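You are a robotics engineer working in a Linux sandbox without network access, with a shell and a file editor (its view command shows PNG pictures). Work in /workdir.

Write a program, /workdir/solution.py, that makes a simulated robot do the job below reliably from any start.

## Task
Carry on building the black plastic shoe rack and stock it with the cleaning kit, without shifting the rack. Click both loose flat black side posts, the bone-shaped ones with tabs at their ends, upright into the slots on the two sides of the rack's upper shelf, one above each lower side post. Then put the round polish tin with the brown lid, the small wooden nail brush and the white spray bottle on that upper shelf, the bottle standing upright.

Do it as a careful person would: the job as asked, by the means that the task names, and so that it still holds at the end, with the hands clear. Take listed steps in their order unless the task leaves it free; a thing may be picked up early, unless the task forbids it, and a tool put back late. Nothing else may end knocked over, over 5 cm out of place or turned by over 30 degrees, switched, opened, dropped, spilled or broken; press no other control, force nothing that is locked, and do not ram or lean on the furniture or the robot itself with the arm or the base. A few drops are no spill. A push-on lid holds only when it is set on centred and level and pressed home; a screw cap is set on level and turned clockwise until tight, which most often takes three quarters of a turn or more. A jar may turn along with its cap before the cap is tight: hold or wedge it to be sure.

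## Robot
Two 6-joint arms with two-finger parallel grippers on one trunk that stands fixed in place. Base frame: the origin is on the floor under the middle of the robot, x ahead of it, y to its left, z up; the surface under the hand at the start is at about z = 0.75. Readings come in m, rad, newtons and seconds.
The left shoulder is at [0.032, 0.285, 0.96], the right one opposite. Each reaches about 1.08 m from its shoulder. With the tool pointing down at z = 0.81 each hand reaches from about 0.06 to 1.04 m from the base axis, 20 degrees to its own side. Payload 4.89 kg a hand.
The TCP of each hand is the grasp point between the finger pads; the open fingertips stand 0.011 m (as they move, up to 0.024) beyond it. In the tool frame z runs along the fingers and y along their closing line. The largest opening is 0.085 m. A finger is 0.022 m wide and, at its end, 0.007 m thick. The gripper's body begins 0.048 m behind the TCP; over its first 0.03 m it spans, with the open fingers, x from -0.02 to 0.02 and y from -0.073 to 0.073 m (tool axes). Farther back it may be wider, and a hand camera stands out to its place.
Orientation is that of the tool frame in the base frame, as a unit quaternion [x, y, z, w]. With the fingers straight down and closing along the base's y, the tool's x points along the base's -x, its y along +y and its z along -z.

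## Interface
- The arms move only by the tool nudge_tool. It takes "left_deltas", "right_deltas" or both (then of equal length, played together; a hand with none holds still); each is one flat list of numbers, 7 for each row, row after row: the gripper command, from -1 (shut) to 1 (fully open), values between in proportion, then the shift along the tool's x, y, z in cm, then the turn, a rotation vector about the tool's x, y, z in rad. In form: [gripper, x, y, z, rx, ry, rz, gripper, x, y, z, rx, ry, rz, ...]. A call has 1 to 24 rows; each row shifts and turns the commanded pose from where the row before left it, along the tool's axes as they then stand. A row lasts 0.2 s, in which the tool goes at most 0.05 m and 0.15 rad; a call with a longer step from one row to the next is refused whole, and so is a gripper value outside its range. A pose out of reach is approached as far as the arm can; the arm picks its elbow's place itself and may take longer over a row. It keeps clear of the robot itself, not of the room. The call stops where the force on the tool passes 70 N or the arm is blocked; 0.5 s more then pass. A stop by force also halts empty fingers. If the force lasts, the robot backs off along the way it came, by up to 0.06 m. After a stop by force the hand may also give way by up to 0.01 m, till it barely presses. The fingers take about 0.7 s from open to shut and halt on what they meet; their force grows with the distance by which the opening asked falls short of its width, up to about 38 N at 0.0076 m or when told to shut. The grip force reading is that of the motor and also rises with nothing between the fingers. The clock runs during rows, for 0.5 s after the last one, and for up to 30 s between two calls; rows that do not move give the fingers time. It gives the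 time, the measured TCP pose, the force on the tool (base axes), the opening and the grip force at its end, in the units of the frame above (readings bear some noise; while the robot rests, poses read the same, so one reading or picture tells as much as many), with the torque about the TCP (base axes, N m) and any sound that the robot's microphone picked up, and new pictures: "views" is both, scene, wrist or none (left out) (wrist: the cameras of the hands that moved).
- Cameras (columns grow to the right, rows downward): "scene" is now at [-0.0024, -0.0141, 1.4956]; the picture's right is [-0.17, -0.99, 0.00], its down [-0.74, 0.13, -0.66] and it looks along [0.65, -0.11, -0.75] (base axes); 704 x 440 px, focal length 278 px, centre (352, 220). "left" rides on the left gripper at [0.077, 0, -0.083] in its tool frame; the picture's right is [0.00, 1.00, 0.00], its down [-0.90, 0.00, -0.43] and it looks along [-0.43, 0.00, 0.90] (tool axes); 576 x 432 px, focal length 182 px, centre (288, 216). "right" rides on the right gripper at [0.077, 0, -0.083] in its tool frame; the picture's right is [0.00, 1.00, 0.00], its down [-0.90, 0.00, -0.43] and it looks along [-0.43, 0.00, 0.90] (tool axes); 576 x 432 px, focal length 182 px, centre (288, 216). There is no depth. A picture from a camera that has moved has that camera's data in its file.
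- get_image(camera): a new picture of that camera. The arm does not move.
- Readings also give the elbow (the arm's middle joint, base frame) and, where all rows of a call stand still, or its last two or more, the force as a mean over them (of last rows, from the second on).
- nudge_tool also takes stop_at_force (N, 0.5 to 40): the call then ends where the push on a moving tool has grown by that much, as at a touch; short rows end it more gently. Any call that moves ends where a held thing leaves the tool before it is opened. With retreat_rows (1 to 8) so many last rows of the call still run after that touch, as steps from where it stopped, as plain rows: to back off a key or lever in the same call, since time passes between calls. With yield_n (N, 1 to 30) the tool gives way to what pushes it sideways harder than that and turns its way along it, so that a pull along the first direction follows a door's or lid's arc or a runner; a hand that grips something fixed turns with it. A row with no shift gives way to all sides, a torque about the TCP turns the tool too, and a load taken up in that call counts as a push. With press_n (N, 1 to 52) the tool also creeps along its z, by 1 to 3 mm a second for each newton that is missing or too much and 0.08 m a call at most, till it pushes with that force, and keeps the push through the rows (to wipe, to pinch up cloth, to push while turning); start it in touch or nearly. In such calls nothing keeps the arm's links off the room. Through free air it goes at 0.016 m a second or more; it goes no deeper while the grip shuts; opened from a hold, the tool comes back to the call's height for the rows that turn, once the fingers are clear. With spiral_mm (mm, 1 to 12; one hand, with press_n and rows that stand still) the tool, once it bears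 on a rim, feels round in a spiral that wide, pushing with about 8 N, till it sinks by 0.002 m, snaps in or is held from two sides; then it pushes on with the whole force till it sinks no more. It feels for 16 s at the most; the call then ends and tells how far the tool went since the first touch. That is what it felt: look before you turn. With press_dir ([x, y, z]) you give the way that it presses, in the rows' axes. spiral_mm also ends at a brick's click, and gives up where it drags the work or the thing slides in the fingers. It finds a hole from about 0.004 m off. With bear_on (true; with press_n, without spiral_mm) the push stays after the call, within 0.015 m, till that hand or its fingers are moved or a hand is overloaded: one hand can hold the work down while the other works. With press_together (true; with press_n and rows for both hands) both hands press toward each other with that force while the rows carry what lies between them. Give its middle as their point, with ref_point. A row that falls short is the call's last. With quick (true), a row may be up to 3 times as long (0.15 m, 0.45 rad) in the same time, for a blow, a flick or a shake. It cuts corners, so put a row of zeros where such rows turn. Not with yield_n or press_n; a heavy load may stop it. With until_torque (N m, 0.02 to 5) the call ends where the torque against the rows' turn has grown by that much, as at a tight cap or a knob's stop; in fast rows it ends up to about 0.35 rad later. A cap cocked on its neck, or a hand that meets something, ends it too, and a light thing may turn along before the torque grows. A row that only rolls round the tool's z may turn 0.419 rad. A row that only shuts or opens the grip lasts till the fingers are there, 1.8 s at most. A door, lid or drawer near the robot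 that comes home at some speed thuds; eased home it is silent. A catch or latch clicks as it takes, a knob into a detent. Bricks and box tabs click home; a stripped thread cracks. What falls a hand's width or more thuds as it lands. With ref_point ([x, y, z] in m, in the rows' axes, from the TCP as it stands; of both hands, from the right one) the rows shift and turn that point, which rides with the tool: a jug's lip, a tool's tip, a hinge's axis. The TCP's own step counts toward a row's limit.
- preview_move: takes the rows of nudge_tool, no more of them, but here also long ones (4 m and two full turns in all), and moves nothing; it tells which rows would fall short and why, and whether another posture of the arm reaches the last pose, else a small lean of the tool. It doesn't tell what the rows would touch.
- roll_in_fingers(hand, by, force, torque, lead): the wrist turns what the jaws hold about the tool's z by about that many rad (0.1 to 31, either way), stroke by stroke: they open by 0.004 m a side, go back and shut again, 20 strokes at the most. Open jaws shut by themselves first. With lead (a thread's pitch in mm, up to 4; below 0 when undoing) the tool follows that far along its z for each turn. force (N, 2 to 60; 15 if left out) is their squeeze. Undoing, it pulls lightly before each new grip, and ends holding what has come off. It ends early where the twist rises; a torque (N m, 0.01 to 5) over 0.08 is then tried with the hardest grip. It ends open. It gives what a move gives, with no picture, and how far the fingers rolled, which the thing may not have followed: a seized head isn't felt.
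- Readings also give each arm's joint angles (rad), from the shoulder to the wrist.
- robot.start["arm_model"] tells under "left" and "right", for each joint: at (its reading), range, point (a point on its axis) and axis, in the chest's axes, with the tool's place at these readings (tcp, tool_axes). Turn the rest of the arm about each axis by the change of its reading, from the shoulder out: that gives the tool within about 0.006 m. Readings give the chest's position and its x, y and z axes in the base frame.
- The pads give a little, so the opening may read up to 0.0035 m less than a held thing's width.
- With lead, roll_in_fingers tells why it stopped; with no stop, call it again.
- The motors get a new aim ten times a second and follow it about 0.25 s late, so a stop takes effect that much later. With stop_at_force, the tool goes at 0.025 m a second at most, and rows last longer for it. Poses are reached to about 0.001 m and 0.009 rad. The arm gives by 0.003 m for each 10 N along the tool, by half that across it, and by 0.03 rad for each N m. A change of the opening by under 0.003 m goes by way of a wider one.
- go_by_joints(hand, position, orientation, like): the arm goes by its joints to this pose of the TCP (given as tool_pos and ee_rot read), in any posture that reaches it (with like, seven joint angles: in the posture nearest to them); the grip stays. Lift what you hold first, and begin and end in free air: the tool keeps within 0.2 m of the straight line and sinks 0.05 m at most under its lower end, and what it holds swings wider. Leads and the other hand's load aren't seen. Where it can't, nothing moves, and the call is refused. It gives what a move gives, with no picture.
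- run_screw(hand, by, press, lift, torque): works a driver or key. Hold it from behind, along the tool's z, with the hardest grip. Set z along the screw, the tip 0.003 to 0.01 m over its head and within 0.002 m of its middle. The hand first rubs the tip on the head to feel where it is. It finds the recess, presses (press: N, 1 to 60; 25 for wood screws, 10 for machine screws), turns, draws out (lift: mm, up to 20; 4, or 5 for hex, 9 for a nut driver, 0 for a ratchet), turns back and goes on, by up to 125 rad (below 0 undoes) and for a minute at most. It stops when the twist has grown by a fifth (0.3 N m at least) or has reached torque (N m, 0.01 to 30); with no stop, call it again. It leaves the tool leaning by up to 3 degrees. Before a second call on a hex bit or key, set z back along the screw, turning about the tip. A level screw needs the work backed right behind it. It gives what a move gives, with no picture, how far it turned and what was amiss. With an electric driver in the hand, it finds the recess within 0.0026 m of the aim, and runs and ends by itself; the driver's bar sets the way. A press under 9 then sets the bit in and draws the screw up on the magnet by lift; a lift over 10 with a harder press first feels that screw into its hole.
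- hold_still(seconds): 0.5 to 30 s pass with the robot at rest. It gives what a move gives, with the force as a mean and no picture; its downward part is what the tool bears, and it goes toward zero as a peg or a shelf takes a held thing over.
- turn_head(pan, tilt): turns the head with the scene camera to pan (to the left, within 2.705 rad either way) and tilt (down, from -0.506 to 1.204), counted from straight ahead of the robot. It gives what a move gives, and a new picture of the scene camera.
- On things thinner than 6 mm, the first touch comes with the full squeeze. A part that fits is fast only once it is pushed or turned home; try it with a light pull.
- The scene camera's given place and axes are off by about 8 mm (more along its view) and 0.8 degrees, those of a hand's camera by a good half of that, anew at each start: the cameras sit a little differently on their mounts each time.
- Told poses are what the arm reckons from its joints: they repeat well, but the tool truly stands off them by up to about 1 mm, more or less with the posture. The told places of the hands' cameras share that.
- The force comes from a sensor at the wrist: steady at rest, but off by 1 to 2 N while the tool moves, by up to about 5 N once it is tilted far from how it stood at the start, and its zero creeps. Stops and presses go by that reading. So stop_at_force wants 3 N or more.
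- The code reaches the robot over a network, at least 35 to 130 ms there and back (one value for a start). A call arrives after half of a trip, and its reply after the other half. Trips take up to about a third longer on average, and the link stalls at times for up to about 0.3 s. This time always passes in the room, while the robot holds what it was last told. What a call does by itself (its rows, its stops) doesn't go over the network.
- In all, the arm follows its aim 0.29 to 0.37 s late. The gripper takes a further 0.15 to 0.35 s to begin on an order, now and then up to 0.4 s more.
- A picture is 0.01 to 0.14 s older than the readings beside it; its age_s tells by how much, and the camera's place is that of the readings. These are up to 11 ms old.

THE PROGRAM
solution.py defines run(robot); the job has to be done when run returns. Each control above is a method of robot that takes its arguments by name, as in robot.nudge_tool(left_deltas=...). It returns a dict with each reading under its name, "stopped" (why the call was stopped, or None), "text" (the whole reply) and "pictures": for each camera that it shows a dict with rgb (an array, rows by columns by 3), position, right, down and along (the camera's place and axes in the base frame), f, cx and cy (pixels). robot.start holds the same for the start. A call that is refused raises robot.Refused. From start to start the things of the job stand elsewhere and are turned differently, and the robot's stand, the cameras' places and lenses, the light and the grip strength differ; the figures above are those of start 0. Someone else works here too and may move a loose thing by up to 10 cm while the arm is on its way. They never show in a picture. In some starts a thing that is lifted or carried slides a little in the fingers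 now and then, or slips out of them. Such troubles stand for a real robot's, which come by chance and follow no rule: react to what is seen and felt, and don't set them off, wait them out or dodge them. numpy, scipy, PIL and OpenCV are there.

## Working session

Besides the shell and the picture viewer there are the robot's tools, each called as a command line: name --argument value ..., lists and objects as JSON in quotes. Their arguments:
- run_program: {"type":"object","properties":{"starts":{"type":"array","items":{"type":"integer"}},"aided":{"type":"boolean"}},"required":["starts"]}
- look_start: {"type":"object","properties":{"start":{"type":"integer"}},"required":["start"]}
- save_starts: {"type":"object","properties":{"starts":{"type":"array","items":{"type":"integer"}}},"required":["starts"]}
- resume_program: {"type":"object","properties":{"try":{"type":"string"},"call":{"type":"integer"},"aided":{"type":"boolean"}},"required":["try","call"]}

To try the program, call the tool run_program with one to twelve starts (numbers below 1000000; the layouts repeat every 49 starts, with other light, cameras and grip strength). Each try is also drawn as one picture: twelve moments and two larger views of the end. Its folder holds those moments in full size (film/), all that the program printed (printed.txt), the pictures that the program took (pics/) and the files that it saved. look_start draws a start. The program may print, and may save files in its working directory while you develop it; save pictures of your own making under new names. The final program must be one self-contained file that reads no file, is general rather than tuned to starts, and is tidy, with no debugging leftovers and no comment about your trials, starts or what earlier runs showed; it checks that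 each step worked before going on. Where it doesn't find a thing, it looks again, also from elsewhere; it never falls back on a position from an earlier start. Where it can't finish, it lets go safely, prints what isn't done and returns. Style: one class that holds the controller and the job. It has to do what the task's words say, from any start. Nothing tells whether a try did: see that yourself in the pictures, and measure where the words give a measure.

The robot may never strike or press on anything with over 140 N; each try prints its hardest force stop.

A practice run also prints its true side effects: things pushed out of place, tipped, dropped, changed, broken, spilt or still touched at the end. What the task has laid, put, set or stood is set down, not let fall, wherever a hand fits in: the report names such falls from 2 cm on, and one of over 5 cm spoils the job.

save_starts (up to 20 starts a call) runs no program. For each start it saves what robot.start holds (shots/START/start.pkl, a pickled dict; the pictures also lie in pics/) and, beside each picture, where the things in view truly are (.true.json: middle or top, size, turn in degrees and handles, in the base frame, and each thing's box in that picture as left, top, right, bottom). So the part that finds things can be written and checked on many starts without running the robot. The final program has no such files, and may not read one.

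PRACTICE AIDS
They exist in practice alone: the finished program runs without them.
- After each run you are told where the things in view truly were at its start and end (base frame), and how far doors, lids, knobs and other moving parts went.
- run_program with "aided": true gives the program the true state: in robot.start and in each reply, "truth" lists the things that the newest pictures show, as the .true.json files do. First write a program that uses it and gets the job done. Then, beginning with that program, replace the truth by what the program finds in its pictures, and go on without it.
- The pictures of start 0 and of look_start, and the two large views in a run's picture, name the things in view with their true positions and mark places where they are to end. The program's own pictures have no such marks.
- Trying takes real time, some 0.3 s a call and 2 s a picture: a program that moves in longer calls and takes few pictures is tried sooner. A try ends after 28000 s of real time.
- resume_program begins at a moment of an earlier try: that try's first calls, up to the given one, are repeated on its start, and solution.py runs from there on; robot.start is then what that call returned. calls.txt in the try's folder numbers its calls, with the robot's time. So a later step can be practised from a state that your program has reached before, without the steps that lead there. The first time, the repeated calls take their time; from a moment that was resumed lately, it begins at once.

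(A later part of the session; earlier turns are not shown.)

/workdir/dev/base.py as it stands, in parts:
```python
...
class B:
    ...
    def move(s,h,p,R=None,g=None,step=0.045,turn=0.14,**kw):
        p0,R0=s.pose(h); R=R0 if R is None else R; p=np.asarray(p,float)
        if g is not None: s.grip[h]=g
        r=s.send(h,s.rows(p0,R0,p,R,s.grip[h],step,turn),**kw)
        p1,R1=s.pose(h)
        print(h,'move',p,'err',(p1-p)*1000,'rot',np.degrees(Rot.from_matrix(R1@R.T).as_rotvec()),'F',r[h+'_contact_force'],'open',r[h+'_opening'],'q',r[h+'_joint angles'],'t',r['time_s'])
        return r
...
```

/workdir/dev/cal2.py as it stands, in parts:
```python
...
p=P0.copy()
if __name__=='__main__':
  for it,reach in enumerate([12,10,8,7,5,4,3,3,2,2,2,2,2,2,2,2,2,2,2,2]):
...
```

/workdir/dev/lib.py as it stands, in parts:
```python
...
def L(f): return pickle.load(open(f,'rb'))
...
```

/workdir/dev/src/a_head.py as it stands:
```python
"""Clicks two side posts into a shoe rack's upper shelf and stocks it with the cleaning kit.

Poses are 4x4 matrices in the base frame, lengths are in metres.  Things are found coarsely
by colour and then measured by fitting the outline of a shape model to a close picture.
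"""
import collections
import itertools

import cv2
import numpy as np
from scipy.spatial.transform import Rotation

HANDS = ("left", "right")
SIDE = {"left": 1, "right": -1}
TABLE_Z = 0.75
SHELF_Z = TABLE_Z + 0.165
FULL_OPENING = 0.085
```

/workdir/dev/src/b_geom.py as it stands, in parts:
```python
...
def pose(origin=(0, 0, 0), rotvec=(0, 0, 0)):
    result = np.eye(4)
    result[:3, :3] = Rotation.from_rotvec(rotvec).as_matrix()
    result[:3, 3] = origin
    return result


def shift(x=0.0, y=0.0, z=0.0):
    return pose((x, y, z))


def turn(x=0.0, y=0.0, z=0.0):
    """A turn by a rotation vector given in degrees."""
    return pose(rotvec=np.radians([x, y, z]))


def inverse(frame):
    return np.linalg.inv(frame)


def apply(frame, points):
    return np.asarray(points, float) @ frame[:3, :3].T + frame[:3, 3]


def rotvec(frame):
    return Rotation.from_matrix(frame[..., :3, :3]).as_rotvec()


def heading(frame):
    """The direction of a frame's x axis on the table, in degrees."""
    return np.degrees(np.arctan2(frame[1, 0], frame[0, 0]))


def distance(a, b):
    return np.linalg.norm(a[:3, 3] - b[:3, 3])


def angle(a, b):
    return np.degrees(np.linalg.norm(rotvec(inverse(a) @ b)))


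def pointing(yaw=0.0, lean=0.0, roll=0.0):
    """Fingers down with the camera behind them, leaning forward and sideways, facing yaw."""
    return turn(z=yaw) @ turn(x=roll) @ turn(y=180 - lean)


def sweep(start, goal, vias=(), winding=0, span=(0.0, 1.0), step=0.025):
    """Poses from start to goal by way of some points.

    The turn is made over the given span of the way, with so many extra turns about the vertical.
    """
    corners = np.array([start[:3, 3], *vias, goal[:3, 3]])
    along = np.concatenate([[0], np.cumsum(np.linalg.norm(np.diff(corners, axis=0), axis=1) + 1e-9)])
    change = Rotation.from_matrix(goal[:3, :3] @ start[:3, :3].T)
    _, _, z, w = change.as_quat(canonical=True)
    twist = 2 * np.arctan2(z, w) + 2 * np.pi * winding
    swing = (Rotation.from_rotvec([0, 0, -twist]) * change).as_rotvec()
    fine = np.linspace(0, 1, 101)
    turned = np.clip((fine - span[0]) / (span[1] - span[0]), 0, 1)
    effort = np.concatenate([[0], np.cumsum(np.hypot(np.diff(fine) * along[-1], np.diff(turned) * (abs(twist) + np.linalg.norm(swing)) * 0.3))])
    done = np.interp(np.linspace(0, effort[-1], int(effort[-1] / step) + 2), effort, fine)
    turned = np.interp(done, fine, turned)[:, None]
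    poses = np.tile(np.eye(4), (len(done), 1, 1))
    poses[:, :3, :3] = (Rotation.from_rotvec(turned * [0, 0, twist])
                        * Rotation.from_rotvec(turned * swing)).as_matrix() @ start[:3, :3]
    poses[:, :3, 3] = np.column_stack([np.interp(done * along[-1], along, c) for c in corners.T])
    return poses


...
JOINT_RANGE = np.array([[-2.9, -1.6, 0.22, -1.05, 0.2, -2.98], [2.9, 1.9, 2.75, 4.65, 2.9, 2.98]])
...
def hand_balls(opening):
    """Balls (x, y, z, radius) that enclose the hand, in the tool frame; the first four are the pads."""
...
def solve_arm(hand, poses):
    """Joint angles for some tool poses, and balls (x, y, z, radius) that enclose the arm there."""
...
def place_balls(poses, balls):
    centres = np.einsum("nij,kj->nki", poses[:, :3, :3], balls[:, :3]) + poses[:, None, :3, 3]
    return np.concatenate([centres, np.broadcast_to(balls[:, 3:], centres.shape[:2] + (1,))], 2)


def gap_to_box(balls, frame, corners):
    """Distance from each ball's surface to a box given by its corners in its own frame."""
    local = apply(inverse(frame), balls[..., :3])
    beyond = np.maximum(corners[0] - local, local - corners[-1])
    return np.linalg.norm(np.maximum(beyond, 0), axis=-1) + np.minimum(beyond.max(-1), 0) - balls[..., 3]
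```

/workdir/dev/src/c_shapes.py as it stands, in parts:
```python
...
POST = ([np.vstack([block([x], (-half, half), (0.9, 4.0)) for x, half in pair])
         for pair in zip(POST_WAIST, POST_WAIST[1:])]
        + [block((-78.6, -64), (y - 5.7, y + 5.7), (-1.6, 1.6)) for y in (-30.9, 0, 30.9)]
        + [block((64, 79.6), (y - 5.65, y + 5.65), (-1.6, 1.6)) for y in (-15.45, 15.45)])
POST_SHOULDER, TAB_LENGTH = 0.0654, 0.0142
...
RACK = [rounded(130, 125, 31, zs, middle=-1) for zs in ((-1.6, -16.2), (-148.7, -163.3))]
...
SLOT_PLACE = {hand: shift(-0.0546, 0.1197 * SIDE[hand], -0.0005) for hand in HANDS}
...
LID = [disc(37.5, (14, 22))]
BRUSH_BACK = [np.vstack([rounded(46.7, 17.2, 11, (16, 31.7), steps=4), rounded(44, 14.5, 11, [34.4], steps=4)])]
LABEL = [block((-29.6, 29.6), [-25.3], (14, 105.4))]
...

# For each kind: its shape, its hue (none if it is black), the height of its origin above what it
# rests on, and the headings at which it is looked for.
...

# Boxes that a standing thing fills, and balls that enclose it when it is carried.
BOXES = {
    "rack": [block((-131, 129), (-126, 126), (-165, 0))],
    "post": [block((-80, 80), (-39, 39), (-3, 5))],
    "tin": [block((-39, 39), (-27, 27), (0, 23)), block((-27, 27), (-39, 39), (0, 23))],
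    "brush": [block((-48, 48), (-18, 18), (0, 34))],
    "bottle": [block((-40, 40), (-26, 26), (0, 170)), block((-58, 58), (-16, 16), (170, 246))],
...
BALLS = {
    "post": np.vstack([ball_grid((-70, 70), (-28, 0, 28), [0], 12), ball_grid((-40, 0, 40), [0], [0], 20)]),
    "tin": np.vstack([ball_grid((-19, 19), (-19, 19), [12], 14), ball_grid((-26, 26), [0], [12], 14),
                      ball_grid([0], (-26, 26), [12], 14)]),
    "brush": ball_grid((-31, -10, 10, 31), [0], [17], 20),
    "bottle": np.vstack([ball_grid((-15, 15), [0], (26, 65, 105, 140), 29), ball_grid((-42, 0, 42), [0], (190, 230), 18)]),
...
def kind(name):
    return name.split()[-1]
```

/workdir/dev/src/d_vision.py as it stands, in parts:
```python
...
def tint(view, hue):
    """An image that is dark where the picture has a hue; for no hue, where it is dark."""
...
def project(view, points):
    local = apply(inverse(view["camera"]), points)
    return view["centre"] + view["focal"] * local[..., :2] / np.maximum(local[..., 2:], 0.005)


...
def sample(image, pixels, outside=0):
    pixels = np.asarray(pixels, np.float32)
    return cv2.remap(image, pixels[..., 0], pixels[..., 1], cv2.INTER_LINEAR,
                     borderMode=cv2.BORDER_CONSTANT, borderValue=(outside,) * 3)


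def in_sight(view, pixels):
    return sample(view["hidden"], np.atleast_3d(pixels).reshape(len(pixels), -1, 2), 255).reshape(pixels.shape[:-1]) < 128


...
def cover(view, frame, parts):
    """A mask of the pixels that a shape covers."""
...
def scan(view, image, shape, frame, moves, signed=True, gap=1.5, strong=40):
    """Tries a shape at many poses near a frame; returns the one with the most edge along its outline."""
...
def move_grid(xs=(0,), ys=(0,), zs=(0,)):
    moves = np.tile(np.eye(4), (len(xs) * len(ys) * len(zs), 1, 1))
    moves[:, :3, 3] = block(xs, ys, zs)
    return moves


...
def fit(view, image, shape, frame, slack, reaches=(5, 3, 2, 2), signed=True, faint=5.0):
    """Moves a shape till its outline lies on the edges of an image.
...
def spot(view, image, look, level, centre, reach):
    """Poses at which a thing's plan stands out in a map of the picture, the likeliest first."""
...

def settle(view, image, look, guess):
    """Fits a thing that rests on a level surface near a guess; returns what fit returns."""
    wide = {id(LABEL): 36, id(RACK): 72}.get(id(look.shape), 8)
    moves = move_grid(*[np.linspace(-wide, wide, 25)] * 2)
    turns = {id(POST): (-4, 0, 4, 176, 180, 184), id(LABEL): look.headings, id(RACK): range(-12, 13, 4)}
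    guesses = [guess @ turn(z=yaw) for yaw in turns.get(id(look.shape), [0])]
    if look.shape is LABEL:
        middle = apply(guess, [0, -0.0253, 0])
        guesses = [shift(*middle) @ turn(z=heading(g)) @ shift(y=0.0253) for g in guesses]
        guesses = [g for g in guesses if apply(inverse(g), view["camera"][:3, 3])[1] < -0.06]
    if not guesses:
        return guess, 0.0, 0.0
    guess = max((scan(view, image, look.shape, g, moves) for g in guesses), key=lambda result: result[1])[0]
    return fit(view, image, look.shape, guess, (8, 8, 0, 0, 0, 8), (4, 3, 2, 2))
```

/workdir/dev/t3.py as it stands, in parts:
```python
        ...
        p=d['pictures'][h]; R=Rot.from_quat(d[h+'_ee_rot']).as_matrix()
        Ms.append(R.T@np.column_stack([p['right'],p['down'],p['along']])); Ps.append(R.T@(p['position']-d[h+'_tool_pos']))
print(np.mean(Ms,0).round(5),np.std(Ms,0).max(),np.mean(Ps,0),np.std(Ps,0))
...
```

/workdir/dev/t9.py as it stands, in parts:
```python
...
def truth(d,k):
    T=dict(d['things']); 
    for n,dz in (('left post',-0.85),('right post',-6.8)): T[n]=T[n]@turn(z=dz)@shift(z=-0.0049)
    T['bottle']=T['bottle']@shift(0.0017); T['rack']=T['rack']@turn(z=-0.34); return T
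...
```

View /workdir/dev/v.png

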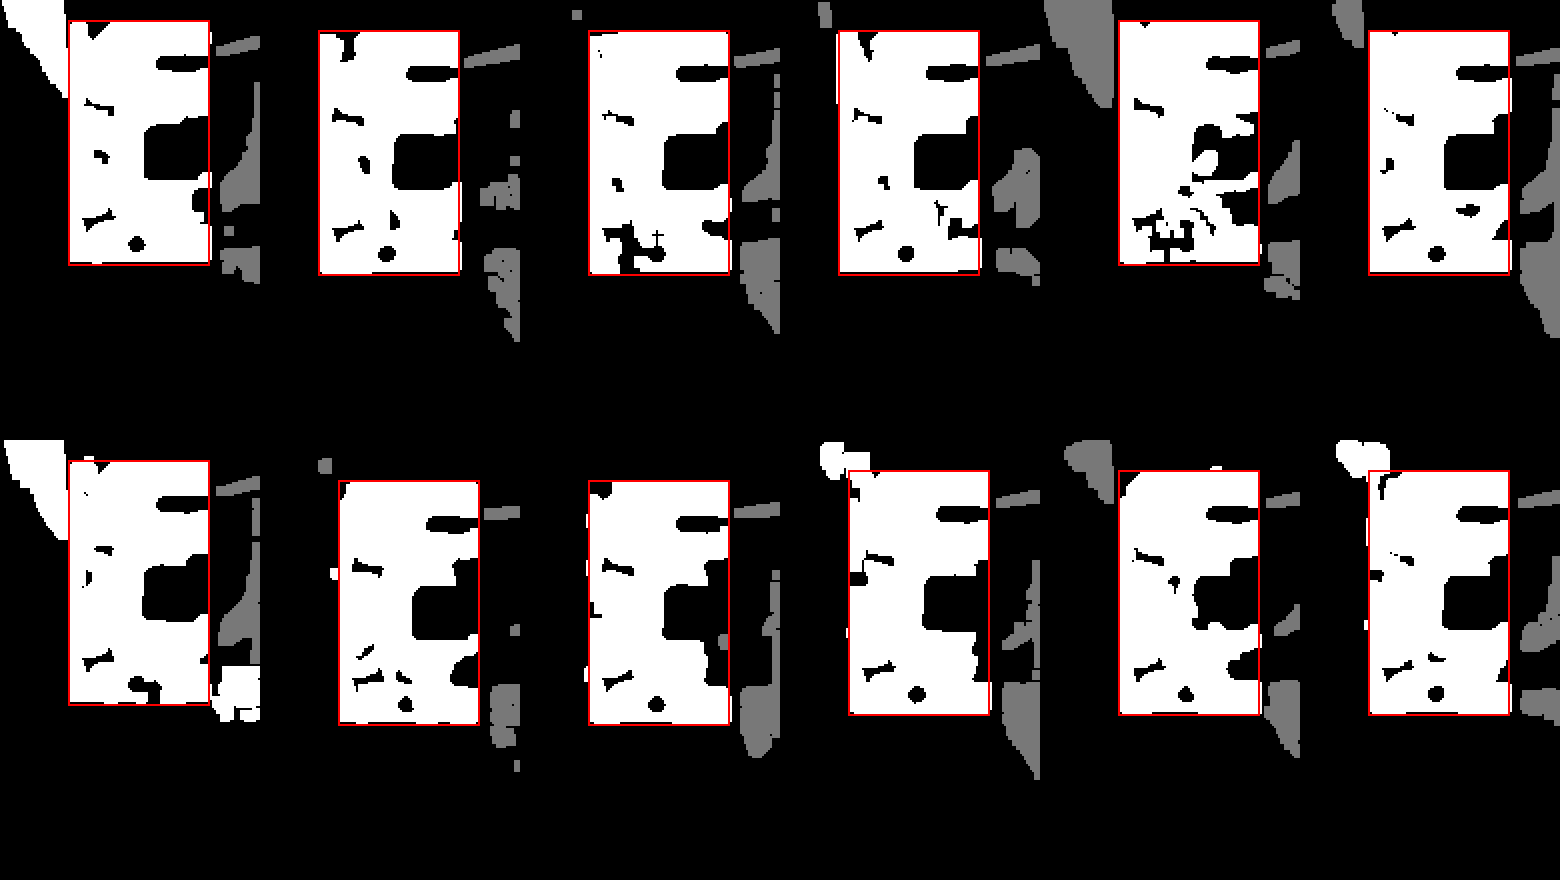

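```bash
cd /workdir/dev; python3 - <<'E'
s=open('src/d_vision.py').read()
i=s.index('def settle(')
s=s[:i]+'''def settle(view, image, look, guess):
    """Fits a thing that rests on a level surface near a guess; returns what fit returns."""
    guesses = [guess @ turn(z=yaw) for yaw in look.doubt[1]]
    if look.shape is LABEL:
        face = shift(y=LABEL[0][0, 1])
        guesses = [guess @ face @ turn(z=yaw) @ inverse(face) for yaw in look.doubt[1]]
        guesses = [g for g in guesses if apply(inverse(g), view["camera"][:3, 3])[1] < -0.06] or guesses
    moves = move_grid(*[np.linspace(-look.doubt[0], look.doubt[0], 25)] * 2)
    guess, _ = max((scan(view, image, look.shape, g, moves) for g in guesses), key=second)
    return fit(view, image, look.shape, guess, (8, 8, 0, 0, 0, 8), (4, 3, 2, 2))


def find(view, what, level, centre, reach):
    """The things of a kind that rest on a level around a point, each with how well it is seen."""
    look = LOOKS[what]
    image = tint(view, look.hue)
    results = []
    for guess in spot(view, image, look, level, centre, reach):
        frame, found, seen = settle(view, image, look, guess)
        inside = (cover(view, frame, look.shape) > 0) & (view["hidden"] == 0)
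        if found > 0.72 and seen > 0.5 and inside.sum() > 40 and np.mean(image[inside] < 208) > 0.6:
            results.append((frame, found ** 3 * seen * inside.sum() ** 0.25))
    return sorted(results, key=second, reverse=True)


def table_extent(views):
    """The near right and the far left corner of the white table top."""
    steps = np.arange(-1.0, 1.4, 0.01)
    places = np.stack([*np.meshgrid(steps, steps, indexing="ij"), np.full((len(steps),) * 2, TABLE_Z)], -1)
    white = np.zeros(places.shape[:2], np.uint8)
    for view in views:
        pixels = project(view, places)
        rgb = sample(view["rgb"], pixels)
        white |= in_sight(view, pixels) & (rgb.min(2) > 160) & (np.ptp(rgb, axis=2) < 25)
    _, labels, stats, _ = cv2.connectedComponentsWithStats(cv2.morphologyEx(white, cv2.MORPH_OPEN, np.ones((5, 5))))
    top = labels == 1 + np.argmax([*stats[1:, cv2.CC_STAT_AREA], 0])
    along_x = top.sum(1) >= 0.35 * top.sum(1).max()
    along_y = top[along_x].sum(0) >= 0.3 * top[along_x].sum(0).max()
    return np.column_stack([steps[along_x][[0, -1]], steps[along_y][[0, -1]]])
'''
open('src/d_vision.py','w').write(s)
s=open('src/c_shapes.py').read()
i=s.index('# For each kind'); j=s.index('# Boxes that')
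s=s[:i]+'''# For each kind: its shape, its hue (none if it is black), the height of its origin above what it rests
# on, the headings at which it is looked for, and by what shift and turns a first guess may be off.
Look = collections.namedtuple("Look", "shape hue rest headings doubt")
LOOKS = {
    "rack": Look(RACK, None, SHELF_Z - TABLE_Z, range(-24, 25, 8), (72, range(-16, 17, 4))),
    "post": Look(POST, None, 0.0026, range(0, 360, 10), (8, (-4, 0, 4, 176, 180, 184))),
    "tin": Look(LID, 27, 0.0, [0], (8, [0])),
    "brush": Look(BRUSH_BACK, 54, 0.0, range(0, 180, 15), (8, (-5, 0, 5))),
    "bottle": Look(LABEL, -19, 0.0, range(0, 180, 30), (36, range(0, 360, 15))),
}

# How each kind is gripped: its width between the pads, the opening on the way to it, the grip's place
# on it, the leans of the hand, and the turns of the hand that serve, each with how much it is disliked.
Grip = collections.namedtuple("Grip", "width opening place leans turns")
GRIPS = {
    "post": Grip((0.028, 0.052), 0.066, shift(x=0.015, z=0.0238), [18], {0: 0}),
    "tin": Grip((0.068, 0.082), 0.085, shift(z=0.02), (0, 12, 24, 33, -20, -35), dict.fromkeys(range(0, 360, 15), 0)),
    "brush": Grip((0.028, 0.042), 0.075, shift(z=0.029), (0, 15, 30, 40, -20, -35, -48),
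                  {half + skew: abs(skew) / 1500 for half in (0, 180) for skew in (0, -12, 12, -24, 24, -35, 35)}),
    "bottle": Grip((0.019, 0.031), 0.07, shift(z=0.237), (20, 32, 44, 0, -20, -32, -44), {0: 0, 180: 0}),
}

# Where each thing should go on the upper shelf, in the rack's frame.
SPOTS = {"tin": (0.04, 0.05), "brush": (-0.065, 0.04), "bottle": (-0.045, -0.05)}

'''+s[j:]
s+='''
def second(pair):
    return pair[1]

'''
s=s.replace('''    return name.split()[-1]

''','''    return name.split()[-1]

''')
open('src/c_shapes.py','w').write(s)
E
cat > src/e_class_motion.py <<'E'


class ShoeRackJob:
    """The controller and the job.  A step that goes wrong raises RuntimeError and is tried again."""

    def __init__(self, robot):
        self.robot = robot
        self.state = robot.start
        self.random = np.random.default_rng(0)
        self.grip = dict.fromkeys(HANDS, 1.0)
        self.mounts = dict.fromkeys(HANDS, (np.eye(4), 0.0))
        self.table = None
        self.things = {}
        self.held = {}
        self.done = []

    # ------------------------------------------------------------ readings and plain moves

    def tool(self, hand):
        return pose(self.state[hand + "_tool_pos"], Rotation.from_quat(self.state[hand + "_ee_rot"]).as_rotvec())

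    def opening(self, hand):
        return self.state[hand + "_opening"]

    def nudge(self, hand, rows, **options):
        """Plays rows of (shift in cm, turn in rad); returns why they were stopped, if they were."""
        for first in range(0, len(rows), 24):
            deltas = [float(v) for row in rows[first:first + 24] for v in (self.grip[hand], *row)]
            self.state = self.robot.nudge_tool(**{hand + "_deltas": deltas}, **options)
            if self.state["stopped"]:
                return self.state["stopped"]
        return None

    def follow(self, hand, poses, rest=2, **options):
        steps = inverse(poses[:-1]) @ poses[1:]
        rows = np.column_stack([100 * steps[:, :3, 3], rotvec(steps)])
        return self.nudge(hand, np.vstack([rows, np.zeros((rest, 6))]), **options)

    def set_grip(self, hand, opening):
        self.grip[hand] = float(np.clip(2 * opening / FULL_OPENING - 1, -1, 1))
        self.nudge(hand, np.zeros((1, 6)))

    def move(self, hand, goal, step=0.02, path=None):
        """Moves through free air, by default in a straight line, and checks that the hand got there."""
        stopped = self.follow(hand, sweep(self.tool(hand), goal, step=step, **(path or {})))
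        if stopped or distance(self.tool(hand), goal) > 0.006 or angle(self.tool(hand), goal) > 3:
            raise RuntimeError(f"the {hand} hand did not get through: {stopped}")

    def feel(self, hand, goal, force=4.0, step=0.005):
        """Moves in a straight line till it touches something; tells whether it did."""
        return bool(self.follow(hand, sweep(self.tool(hand), goal, step=step), rest=0, stop_at_force=force))

    # ------------------------------------------------------------ planning

    def surroundings(self):
        """Boxes to keep out of: the robot's platform, what lies behind the table and what beside it."""
        boxes = [((-0.3, -0.6, 0.0), (0.17, 0.6, 0.83))]
        if self.table is not None:
            (near, right), (far, left) = self.table
            boxes += [((far + 0.03, -2, 0), (2, 2, 2)), ((near, left + 0.03, 0), (2, 2, CLUTTER_Z)),
                      ((near, -2, 0), (2, right - 0.03, CLUTTER_Z))]
        return np.array(boxes)

    def clearance(self, hand, poses, opening, load=None, ignore=(), landing=False):
        """For each pose the least gap of arm, hand and load to anything, or to a joint's limit.

        load is (name, pose in the tool frame).  When landing, pads and load may touch what is below.
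        """
        joints, arm = solve_arm(hand, poses)
        own = hand_balls(opening)
        low = np.arange(len(own)) < 4
        if load:
            balls = BALLS[kind(load[0])]
            own = np.vstack([own, np.column_stack([apply(load[1], balls[:, :3]), balls[:, 3]])])
            low = np.concatenate([low, np.ones(len(balls), bool)])
            ignore = (*ignore, load[0])
        balls = np.concatenate([place_balls(poses, own), arm], 1)
        high = balls[:, ~np.concatenate([low & landing, np.zeros(arm.shape[1], bool)])]
        gaps = [high[..., 2] - high[..., 3] - TABLE_Z, arm[..., 2] - arm[..., 3] - (CLUTTER_Z - 0.03),
                0.15 * (joints - JOINT_RANGE[0]) + 0.008, 0.15 * (JOINT_RANGE[1] - joints) + 0.008]
        gaps += [gap_to_box(balls[:, :-4], np.eye(4), box) for box in self.surroundings()]
        for name, frame in self.things.items():
            if name not in ignore:
                on_top = name == "rack" and poses[:, 2, 3].min() > SHELF_Z
                gaps += [gap_to_box(high if on_top else balls, frame, box) for box in BOXES[kind(name)]]
        others = self.limb(HANDS[hand == "left"])[4::2]
        apart = np.linalg.norm(balls[:, ::2, None, :3] - others[:, :3], axis=-1)
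        gaps.append((apart - balls[:, ::2, 3:] - others[:, 3]).min(2) - 0.04)
        return np.concatenate(gaps, 1).min(1)

    def limb(self, hand):
        """Balls that enclose a hand and its arm as they stand."""
        there = self.tool(hand)[None]
        return np.vstack([place_balls(there, hand_balls(self.opening(hand)))[0], solve_arm(hand, there)[1][0]])

    def route(self, hand, start, goal, opening, load=None):
        """Searches for a short path with room around it; returns arguments for sweep, or None."""
        ends = self.clearance(hand, np.array([start, goal]), opening, load)
        least = min(0.012, ends.min() - 0.003)

        def cost(path):
            poses = sweep(start, goal, step=0.02, **path)
            gaps = self.clearance(hand, poses, opening, load)
            jumps = np.abs(np.diff(solve_arm(hand, poses)[0], axis=0)).max()
            fault = np.maximum(least - gaps, 0).sum() + max(jumps - 0.4, 0)
            return (0.02 * len(poses) + 60 * np.sum(np.maximum(0.045 - gaps, 0) ** 2)
                    + (10 + 10 * fault if fault else 0))

        a, b = start[:3, 3], goal[:3, 3]
        paths = [dict(winding=winding, span=span,
                      vias=np.array([[*(a + (b - a) * t)[:2], max(height, (a + (b - a) * t)[2])] for t in (0.1, 0.9)]))
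                 for winding in (0, -1, 1) for span in ((0.0, 1.0), (0.25, 0.75)) for height in (0, 1.0, 1.1, 1.2)]
        costs = [cost(path) for path in paths]
        for attempt in range(400):
            best = int(np.argmin(costs))
            if attempt >= 60 and costs[best] < 10:
                break
            parent = paths[best] if attempt % 2 else paths[self.random.integers(24)]
            span = np.clip(np.add(parent["span"], self.random.normal(0, 0.15, 2)), (0, 0.55), (0.45, 1))
            spread = self.random.choice([0.02, 0.05, 0.12])
            paths.append(dict(parent, span=span, vias=parent["vias"] + self.random.normal(0, spread, (2, 3))))
            costs.append(cost(paths[-1]))
        return paths[int(np.argmin(costs))] if min(costs) < 10 else None

    def travel(self, hand, goal):
        """Takes the hand and what it holds to a pose, around whatever stands in the way."""
        if distance(self.tool(hand), goal) < 0.003 and angle(self.tool(hand), goal) < 1:
            return
        load = self.held.get(hand)
        path = self.route(hand, self.tool(hand), goal, self.opening(hand), load)
        if path is None:
            raise RuntimeError(f"there is no free path for the {hand} hand")
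        self.move(hand, goal, step=0.025 if load else 0.04, path=path)

    def park(self, hand):
        self.travel(hand, vantage(hand, *VANTAGES[0]))

    def pick_room(self, hand, name, grasps):
        """The room that each of some grasps of a thing leaves, on the way in and while lifting."""
        stages = [grasps, grasps @ shift(z=-APPROACH / 2), grasps @ shift(z=-APPROACH), shift(z=LIFT) @ grasps]
        opening = GRIPS[kind(name)].opening
        gaps = [self.clearance(hand, poses, opening, ignore=[name], landing=True) for poses in stages]
        return np.min(gaps, 0)

    def choose_spot(self, hand, name, hold):
        """The best pose on the shelf for a thing that has a given pose in the hand, and its merit."""
        rack, wanted = self.things["rack"], SPOTS[name]
        frames = np.array([shift(wanted[0] + x, wanted[1] + y) @ turn(z=yaw) for yaw in range(0, 360, 15)
                           for x in (0, -0.025, 0.025, -0.05) for y in (0, -0.02, 0.02)])
        corners = np.einsum("nij,kj->nki", frames[:, :2, :3], BOXES[name][0]) + frames[:, None, :2, 3]
        frames = frames[np.abs(corners).max((1, 2)) < 0.118]
        tools = rack @ frames @ inverse(hold)
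        grip = GRIPS[name]
        gaps = [self.clearance(hand, shift(z=up) @ tools, grip.width[1], (name, hold), landing=True) for up in (0, LIFT)]
        gaps += [self.clearance(hand, tools @ shift(z=-back), grip.opening, ignore=[name], landing=True)
                 for back in (0, APPROACH)]
        merits = room_merit(np.min(gaps, 0)) - 0.15 * np.linalg.norm(frames[:, :2, 3] - wanted, axis=1)
        return rack @ frames[merits.argmax()], merits.max()

    def choose_grasp(self, name):
        """The hand and the grasp, in the thing's frame, that leave most room; and its pose once gripped."""
        grip, options = GRIPS[kind(name)], []
        for hand, lean in itertools.product([name.split()[0]] if kind(name) == "post" else HANDS, grip.leans):
            square = grip.place @ pointing(0, lean)
            grasps = np.array([turn(z=yaw) @ square for yaw in grip.turns])
            merits = room_merit(self.pick_room(hand, name, self.things[name] @ grasps)) - list(grip.turns.values())
            merit = merits.max() - abs(lean) / 8000
            if name in SPOTS and merit > -0.1:
                merit += self.choose_spot(hand, name, inverse(square))[1]
            options.append(((hand, grasps[merits.argmax()], inverse(square)), merit))
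        choice, merit = max(options, key=second)
        if merit < -0.1:
            raise RuntimeError(f"there is no room to grip the {name}")
        return choice
E
python3 - <<'E'
s=open('/workdir/dev/src/a_head.py').read()
s=s.replace("FULL_OPENING = 0.085\n","""CLUTTER_Z = TABLE_Z + 0.15
FULL_OPENING = 0.085
APPROACH = 0.08
LIFT = 0.04

# Poses from which the left hand looks over the table, as (x, y, z, yaw, lean); the right hand's mirror
# them.  The first is where the hands wait.
VANTAGES = [(0.47, 0.4, 1.18, -40, 22), (0.62, 0.25, 1.15, -115, 10), (0.42, 0.12, 1.2, 0, 22),
            (0.74, 0.33, 1.12, -20, 5), (0.5, 0.3, 1.15, -80, -15)]
""")
open('/workdir/dev/src/a_head.py','w').write(s)
s=open('/workdir/dev/src/b_geom.py').read()
s=s.replace('''def sweep(''','''def vantage(hand, x, y, z, yaw, lean):
    return shift(x, y * SIDE[hand], z) @ pointing(yaw * SIDE[hand], lean)


def sweep(''')
s=s.rstrip()+'''


def room_merit(gaps):
    """How good some gaps are: more room counts for less and less, too little rules a pose out."""
    return np.where(gaps < 0.005, gaps - 1, -0.03 * np.exp(-np.maximum(gaps, 0) / 0.015))

'''
open('/workdir/dev/src/b_geom.py','w').write(s)
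E
cat > plan1.py <<'E'
from lib import *
import time
LAY=L('lay.pkl')
class R: start={}
def job(s,**over):
    l=dict(LAY[s],**over); o=l['off']; j=ShoeRackJob(R()); j.state={}
    for h in HANDS: put(j,h,vantage(h,*VANTAGES[0]))
    j.table=np.array([[.34,-.8],[1.04,.42]])+o
    j.things={'rack':shift(.842+o[0],-.127+o[1],.915)@turn(z=1.66),'left post':shift(.489+o[0],.193+o[1],.7526)@turn(z=-21),'right post':shift(.487+o[0],-.365+o[1],.7526)@turn(z=13),
      'tin':shift(.67+o[0],.32+o[1],.75),'brush':shift(*l['brush'][:2],.75)@turn(z=l['brush'][2]),'bottle':shift(*l['bottle'][:2],.75)@turn(z=l['bottle'][2])@shift(.0087)}
    return j
def put(j,h,T): j.state.update({h+'_tool_pos':T[:3,3],h+'_ee_rot':Rotation.from_matrix(T[:3,:3]).as_quat(),h+'_opening':.085})
def seat(j,h): return j.things['rack']@SLOT_PLACE[h]@shift(z=POST_SHOULDER)@turn(z=90*SIDE[h])@turn(y=90)
def lean(G): return round(np.degrees(np.arctan2(-G[2,0],-G[2,2])))
if __name__=='__main__':
  for s in range(49):
    j=job(s); out=[]; t=time.time()
    for n in ('left post','right post','tin','brush','bottle'):
        try:
            h,G,hold=j.choose_grasp(n); g=j.pick_room(h,n,(j.things[n]@G)[None])[0]
            if 'post' in n:
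                j.things[n]=seat(j,h); T=seat(j,h)@G; c=j.clearance(h,np.array([T,seat(j,h)@shift(-.03,0,.095)@G]),.066,ignore=[n],landing=True); out.append(f'{g*1e3:.0f}/{c.min()*1e3:.0f}')
            else:
                F,m=j.choose_spot(h,n,hold); j.things[n]=F; q=inverse(j.things['rack'])@F
                c=j.clearance(h,(F@inverse(hold))[None],GRIPS[n].opening,(n,hold),landing=True)[0]
                out.append(f"{n[:2]} {h[0]} L{lean(G)} t{heading(G@hold):.0f} {g*1e3:.0f}/{c*1e3:.0f} ({q[0,3]*1e3:.0f},{q[1,3]*1e3:.0f},{heading(q):.0f})")
        except RuntimeError as e: out.append('FAIL '+n)
    print(s,*out,f'{time.time()-t:.1f}s',sep=' |')
E
python3 plan1.py
```

```text
0 |38/26 |38/45 |ti r L-20 t-165 33/37 (40,50,-105) |br l L30 t0 29/24 (-65,40,45) |bo r L-20 t0 169/29 (-45,-50,-150) |2.2s
1 |38/25 |38/38 |ti l L24 t60 36/28 (15,30,30) |br l L0 t0 45/11 (-90,20,90) |bo r L20 t0 136/18 (-20,-70,-0) |1.9s
2 |38/25 |38/38 |ti r L24 t60 22/36 (40,50,90) |br l L0 t0 45/20 (-65,40,60) |bo r L20 t0 136/20 (-45,-50,30) |1.8s
3 |38/25 |19/38 |ti l L24 t60 36/28 (15,30,30) |br l L-20 t180 13/12 (-90,20,90) |bo r L20 t0 67/18 (-20,-70,-0) |1.9s
4 |38/26 |38/45 |ti r L-20 t-165 37/37 (40,50,-105) |br l L15 t0 44/18 (-65,40,30) |bo r L20 t0 121/34 (-45,-50,15) |2.0s
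5 |34/25 |23/40 |ti r L-20 t-165 33/37 (40,50,-105) |br l L0 t180 45/20 (-65,40,120) |bo r L20 t0 99/23 (-20,-50,30) |2.0s
6 |38/25 |38/38 |ti l L24 t60 36/28 (15,30,30) |br l L0 t0 45/11 (-90,20,90) |bo r L20 t0 142/18 (-20,-70,-0) |1.6s
7 |38/25 |38/37 |ti l L24 t120 36/19 (-10,30,15) |FAIL brush |bo r L-20 t180 162/24 (-70,-50,150) |1.9s
8 |34/25 |23/40 |ti r L-20 t-165 33/37 (40,50,-105) |br l L0 t0 45/20 (-65,40,120) |bo r L20 t180 127/23 (-20,-50,30) |2.2s
9 |38/26 |38/33 |ti l L12 t0 38/35 (40,30,-15) |br l L15 t180 44/20 (-65,40,45) |bo r L20 t180 147/26 (-45,-50,30) |1.8s
10 |38/25 |38/38 |ti l L24 t60 36/28 (15,30,30) |br l L0 t0 31/11 (-90,20,90) |bo r L20 t0 141/18 (-20,-70,-0) |2.0s
11 |34/25 |23/40 |ti l L12 t0 38/38 (65,50,-0) |br l L0 t0 45/30 (-65,40,60) |bo r L20 t180 138/20 (-45,-50,30) |2.3s
12 |27/26 |30/34 |ti l L0 t0 39/31 (40,70,105) |br l L0 t0 45/28 (-65,40,60) |bo r L-20 t180 145/20 (-45,-50,-150) |2.3s
13 |38/-14 |38/43 |ti l L-35 t-105 27/21 (-10,30,-165) |FAIL brush |bo r L20 t180 51/24 (-70,-50,-30) |1.8s
14 |38/25 |38/38 |ti l L24 t60 36/28 (15,30,30) |br l L0 t0 45/11 (-90,20,90) |bo r L20 t0 137/18 (-20,-70,-0) |1.9s
15 |38/25 |38/38 |ti l L24 t60 36/28 (15,30,30) |br l L0 t0 38/11 (-90,20,90) |bo r L20 t180 130/18 (-20,-70,-0) |2.0s
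16 |38/26 |38/43 |ti l L-35 t0 32/21 (-10,30,-165) |FAIL brush |bo r L-20 t180 178/24 (-70,-50,150) |1.9s
17 |38/26 |38/45 |ti r L-20 t-120 27/37 (40,50,-105) |br l L30 t0 39/24 (-65,40,45) |bo r L-20 t180 119/29 (-45,-50,-150) |2.1s
18 |34/25 |23/40 |ti l L12 t0 38/38 (65,50,-0) |br l L0 t0 45/30 (-65,40,60) |bo r L-20 t180 136/20 (-45,-50,-150) |2.1s
19 |38/26 |38/43 |ti l L-35 t0 32/21 (-10,30,-165) |FAIL brush |bo r L-20 t180 143/24 (-70,-50,150) |2.0s
20 |38/26 |38/43 |ti r L-20 t-150 12/32 (40,50,-120) |br l L15 t0 44/22 (-65,20,-30) |bo r L20 t180 128/18 (-45,-70,-0) |2.0s
21 |32/26 |38/32 |ti l L-20 t-75 37/27 (-10,30,-150) |FAIL brush |bo l L-32 t180 145/27 (-70,-50,135) |1.9s
22 |38/26 |38/45 |ti l L24 t60 36/19 (15,30,15) |br l L0 t180 45/10 (-90,40,90) |bo r L20 t180 137/15 (-45,-50,-0) |1.8s
23 |38/26 |38/33 |ti l L12 t0 38/35 (40,30,-15) |br l L30 t-145 34/23 (-65,40,30) |bo r L20 t180 90/31 (-45,-50,-0) |1.9s
24 |34/25 |23/40 |ti l L12 t120 38/38 (65,50,-0) |br l L0 t180 45/30 (-65,40,60) |bo r L20 t180 102/20 (-45,-50,30) |1.9s
25 |38/26 |38/33 |ti l L12 t0 38/35 (40,30,-15) |br l L0 t0 45/25 (-65,40,120) |bo r L20 t180 109/14 (-45,-50,15) |1.9s
26 |38/25 |38/38 |ti l L24 t60 36/28 (15,30,30) |br l L0 t0 29/11 (-90,20,90) |bo r L20 t180 109/18 (-20,-70,-0) |1.7s
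27 |34/25 |23/40 |ti r L-20 t-165 33/37 (40,50,-105) |br l L0 t0 45/20 (-65,40,120) |bo r L20 t180 119/23 (-20,-50,30) |2.2s
28 |38/25 |38/38 |ti r L24 t30 22/36 (40,50,90) |br l L15 t0 44/24 (-65,40,45) |bo r L20 t180 122/29 (-45,-50,30) |1.9s
29 |38/26 |38/45 |ti r L24 t15 25/36 (40,50,90) |br l L-20 t180 42/19 (-65,40,-150) |bo r L20 t0 81/34 (-45,-50,15) |2.0s
30 |38/26 |38/45 |ti r L24 t0 26/36 (40,50,90) |br l L15 t0 44/19 (-65,40,30) |bo r L20 t180 102/34 (-45,-50,15) |2.1s
31 |38/25 |38/38 |ti l L24 t60 36/28 (15,30,30) |br l L0 t180 34/11 (-90,20,90) |bo r L20 t180 155/18 (-20,-70,-0) |1.8s
32 |38/26 |38/45 |ti l L24 t60 36/19 (15,30,15) |br l L0 t0 45/10 (-90,40,90) |bo r L20 t180 98/15 (-45,-50,-0) |2.0s
33 |38/26 |38/32 |ti l L-20 t-75 37/27 (-10,30,-150) |FAIL brush |bo l L32 t0 131/27 (-70,-50,-45) |1.9s
34 |38/26 |38/43 |ti r L24 t30 21/24 (40,50,60) |br l L15 t180 31/22 (-65,20,-30) |bo r L20 t180 139/18 (-45,-70,-0) |1.9s
35 |34/25 |23/40 |ti l L12 t0 38/38 (65,50,-0) |br l L0 t0 45/30 (-65,40,60) |bo r L-20 t180 146/20 (-45,-50,-150) |2.0s
36 |38/26 |38/32 |ti l L-20 t-75 37/27 (-10,30,-150) |FAIL brush |bo l L32 t0 135/27 (-70,-50,-45) |1.9s
37 |38/25 |38/38 |ti r L24 t30 22/36 (40,50,90) |br l L15 t0 29/24 (-65,40,45) |bo r L20 t180 139/29 (-45,-50,30) |2.0s
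38 |38/25 |38/37 |ti l L24 t60 36/19 (-10,30,15) |FAIL brush |bo r L20 t0 150/24 (-70,-50,-30) |1.9s
39 |38/26 |38/33 |ti l L12 t0 38/35 (40,30,-15) |br l L0 t0 45/25 (-65,40,120) |bo r L20 t180 103/14 (-45,-50,15) |1.9s
40 |38/25 |38/37 |ti l L24 t75 34/19 (-10,30,15) |FAIL brush |bo r L20 t180 96/24 (-70,-50,-30) |1.8s
41 |38/25 |38/37 |ti l L24 t60 36/19 (-10,30,15) |FAIL brush |bo r L20 t180 74/24 (-70,-50,-30) |1.6s
42 |38/26 |19/47 |ti r L12 t0 38/38 (40,50,75) |br l L0 t180 35/20 (-65,40,120) |bo r L0 t0 98/14 (-45,-50,15) |2.1s
43 |38/25 |38/38 |ti l L24 t60 36/28 (15,30,30) |br l L0 t180 27/11 (-90,20,90) |bo r L20 t0 100/18 (-20,-70,-0) |1.7s
44 |34/25 |23/40 |ti l L-20 t-75 37/29 (40,30,-150) |br l L0 t0 45/31 (-90,20,90) |bo l L32 t180 131/20 (-20,-50,-75) |2.0s
45 |38/25 |25/38 |ti l L24 t60 36/28 (15,30,30) |br l L0 t180 45/11 (-90,20,90) |bo r L20 t180 58/18 (-20,-70,-0) |2.3s
46 |38/26 |38/33 |ti l L12 t0 38/35 (40,30,-15) |br l L0 t0 45/25 (-65,40,120) |bo r L20 t0 128/14 (-45,-50,15) |1.8s
47 |38/25 |38/37 |ti l L24 t60 36/19 (-10,30,15) |FAIL brush |bo r L20 t180 157/24 (-70,-50,-30) |1.8s
48 |38/26 |19/47 |ti r L12 t0 38/38 (40,50,75) |br l L30 t35 7/24 (-65,40,45) |bo r L0 t0 135/29 (-45,-50,30) |2.1s
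```

```bash
cd /workdir/dev; cat > plan2.py <<'E'
from plan1 import *
for s in (16,21):
  j=job(s); 
  for n in ('tin','brush','bottle'): del j.things[n]
  for h in HANDS: j.things[h+' post']=seat(j,h)
  for name,hand in (('tin','left'),('brush','left'),('bottle','right')):
    print(s,name,hand,'rows x, cols y=.07..-.07'); grip=GRIPS[name]
    for x in (-.09,-.06,-.03,0,.03,.06):
        row=[]
        for y in (.07,.035,0,-.035,-.07):
            best=(-9,)
            for le in (0,12,24,33,42,-12,-24,-35,-48):
                hold=inverse(grip.place@pointing(0,le)); yaws=np.arange(-180,180,10)
                tools=j.things['rack']@np.array([shift(x,y)@turn(z=a) for a in yaws])@inverse(hold)
                gaps=[j.clearance(hand,shift(z=up)@tools,grip.width[1],(name,hold),landing=True) for up in (0,LIFT)]+[j.clearance(hand,tools@shift(z=-b),grip.opening,ignore=[name],landing=True) for b in (0,APPROACH)]
                g=np.min(gaps,0); best=max(best,(g.max(),le,yaws[g.argmax()]))
            row.append('%3.0f L%3d y%4d'%(best[0]*1e3,*best[1:]))
        print('  %5.2f'%x,' | '.join(row))
E
python3 plan2.py
```

```text
16 tin left rows x, cols y=.07..-.07
  -0.09   7 L-35 y-150 |  35 L 24 y  30 |  36 L 12 y -50 |  35 L 24 y -60 |   8 L 33 y -70
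  -0.06   0 L 24 y  40 |  28 L-35 y-150 |  35 L 24 y   0 |  35 L 24 y -50 |   8 L 33 y -70
  -0.03  -0 L 42 y  40 |  22 L-48 y-150 |  31 L-35 y-180 |  31 L-35 y 130 |   7 L-35 y 120
   0.00  -6 L-48 y-150 |  15 L-48 y-160 |  27 L-35 y 170 |  18 L 33 y -40 |   5 L 42 y -50
   0.03 -11 L-35 y 170 |  12 L-48 y-170 |  19 L-48 y 170 |   6 L 42 y -30 |  -2 L-48 y 140
   0.06  -5 L-48 y 100 |   4 L-48 y-180 |  -2 L 42 y -20 | -11 L-48 y 150 | -38 L-48 y 140
16 brush left rows x, cols y=.07..-.07
  -0.09   8 L 12 y  30 |  35 L 24 y  30 |  35 L 24 y -20 |  35 L 24 y -50 |   7 L 24 y -30
  -0.06   3 L 33 y  40 |  30 L-35 y-150 |  35 L 24 y -10 |  35 L 24 y -50 |   3 L 42 y -50
  -0.03   2 L 42 y  40 |  25 L-48 y-160 |  33 L 33 y   0 |  33 L 33 y -40 |   4 L 42 y -50
   0.00  -2 L-48 y-150 |  17 L-48 y-170 |  30 L 33 y -10 |  18 L 33 y -40 |   7 L 42 y -50
   0.03  -9 L-48 y-160 |  12 L-48 y-170 |  19 L-48 y 170 |   7 L 42 y -30 |  -2 L-48 y 140
   0.06  -8 L-48 y-170 |   4 L-48 y-180 |  -3 L-48 y 170 | -13 L-48 y 150 | -39 L-48 y 140
16 bottle right rows x, cols y=.07..-.07
  -0.09  18 L 42 y   0 |  53 L 42 y   0 |  88 L 42 y   0 |  53 L 42 y   0 |  18 L 42 y   0
  -0.06  18 L 42 y   0 |  53 L 42 y   0 |  88 L 42 y   0 |  53 L 42 y   0 |  18 L 42 y   0
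  -0.03  18 L 42 y   0 |  53 L 42 y   0 |  88 L 42 y   0 |  53 L 42 y   0 |  18 L 42 y   0
   0.00  22 L 42 y  20 |  55 L 42 y  10 |  88 L 42 y   0 |  55 L 42 y -10 |  22 L 42 y -20
   0.03  37 L 42 y  40 |  66 L 42 y  30 |  92 L 42 y   0 |  66 L-48 y 150 |  37 L 42 y -40
   0.06  48 L-48 y-130 |  63 L 42 y  20 |  74 L 42 y  20 |  73 L 42 y   0 |  54 L-48 y 150
21 tin left rows x, cols y=.07..-.07
  -0.09   8 L 33 y  70 |  38 L  0 y  60 |  37 L 12 y -50 |  37 L 12 y -60 |   8 L 33 y-110
  -0.06   7 L 33 y  60 |  35 L 24 y  50 |  37 L 12 y -10 |  36 L 12 y -60 |   8 L 33 y -70
  -0.03   6 L 33 y  50 |  31 L 24 y  40 |  37 L 12 y -10 |  31 L-35 y 130 |   8 L 33 y -70
   0.00   6 L 33 y  50 |  23 L 24 y  30 |  31 L 24 y -10 |  26 L-24 y 130 |   6 L-35 y 130
   0.03  -0 L-35 y-140 |  14 L-48 y-170 |  20 L-48 y-180 |  12 L-48 y 170 |   4 L-48 y 140
   0.06   1 L-24 y 170 |  14 L-24 y 150 |   6 L-48 y 170 |   0 L-48 y 150 | -14 L-48 y 140
21 brush left rows x, cols y=.07..-.07
  -0.09   8 L 12 y  30 |  37 L  0 y  50 |  37 L 12 y -50 |  37 L 12 y -50 |   8 L 12 y -30
  -0.06   3 L 42 y  50 |  35 L 24 y  50 |  37 L 12 y -40 |  37 L 12 y -50 |   3 L 42 y -50
  -0.03   4 L 42 y  50 |  34 L 24 y  40 |  37 L 12 y -30 |  34 L 24 y -40 |   4 L 42 y -50
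   0.00   7 L-35 y-130 |  27 L 24 y  30 |  35 L 24 y -10 |  33 L-24 y 130 |  11 L 33 y -60
   0.03   2 L-35 y-140 |  17 L-48 y-170 |  28 L-24 y 130 |  15 L 42 y -30 |   6 L-48 y 140
   0.06   3 L 24 y -60 |  14 L-24 y 150 |   6 L-48 y 170 |   0 L-48 y 150 | -14 L-48 y 140
21 bottle right rows x, cols y=.07..-.07
  -0.09  18 L 42 y   0 |  53 L 42 y   0 |  88 L 42 y   0 |  53 L 42 y   0 |  18 L 42 y   0
  -0.06  18 L 42 y   0 |  53 L 42 y   0 |  88 L 42 y   0 |  53 L 42 y   0 |  18 L 42 y   0
  -0.03  18 L 42 y   0 |  53 L 42 y   0 |  88 L 42 y   0 |  53 L 42 y   0 |  18 L 42 y   0
   0.00  22 L 42 y  20 |  55 L 42 y  10 |  85 L 42 y  10 |  55 L 42 y -10 |  22 L 42 y -20
   0.03  37 L-48 y-130 |  56 L-48 y-130 |  67 L-48 y-130 |  58 L 42 y   0 |  34 L-48 y 150
   0.06   9 L-48 y-150 |  30 L-48 y-140 |  42 L-48 y-140 |  47 L-48 y-140 |  48 L 42 y   0
```

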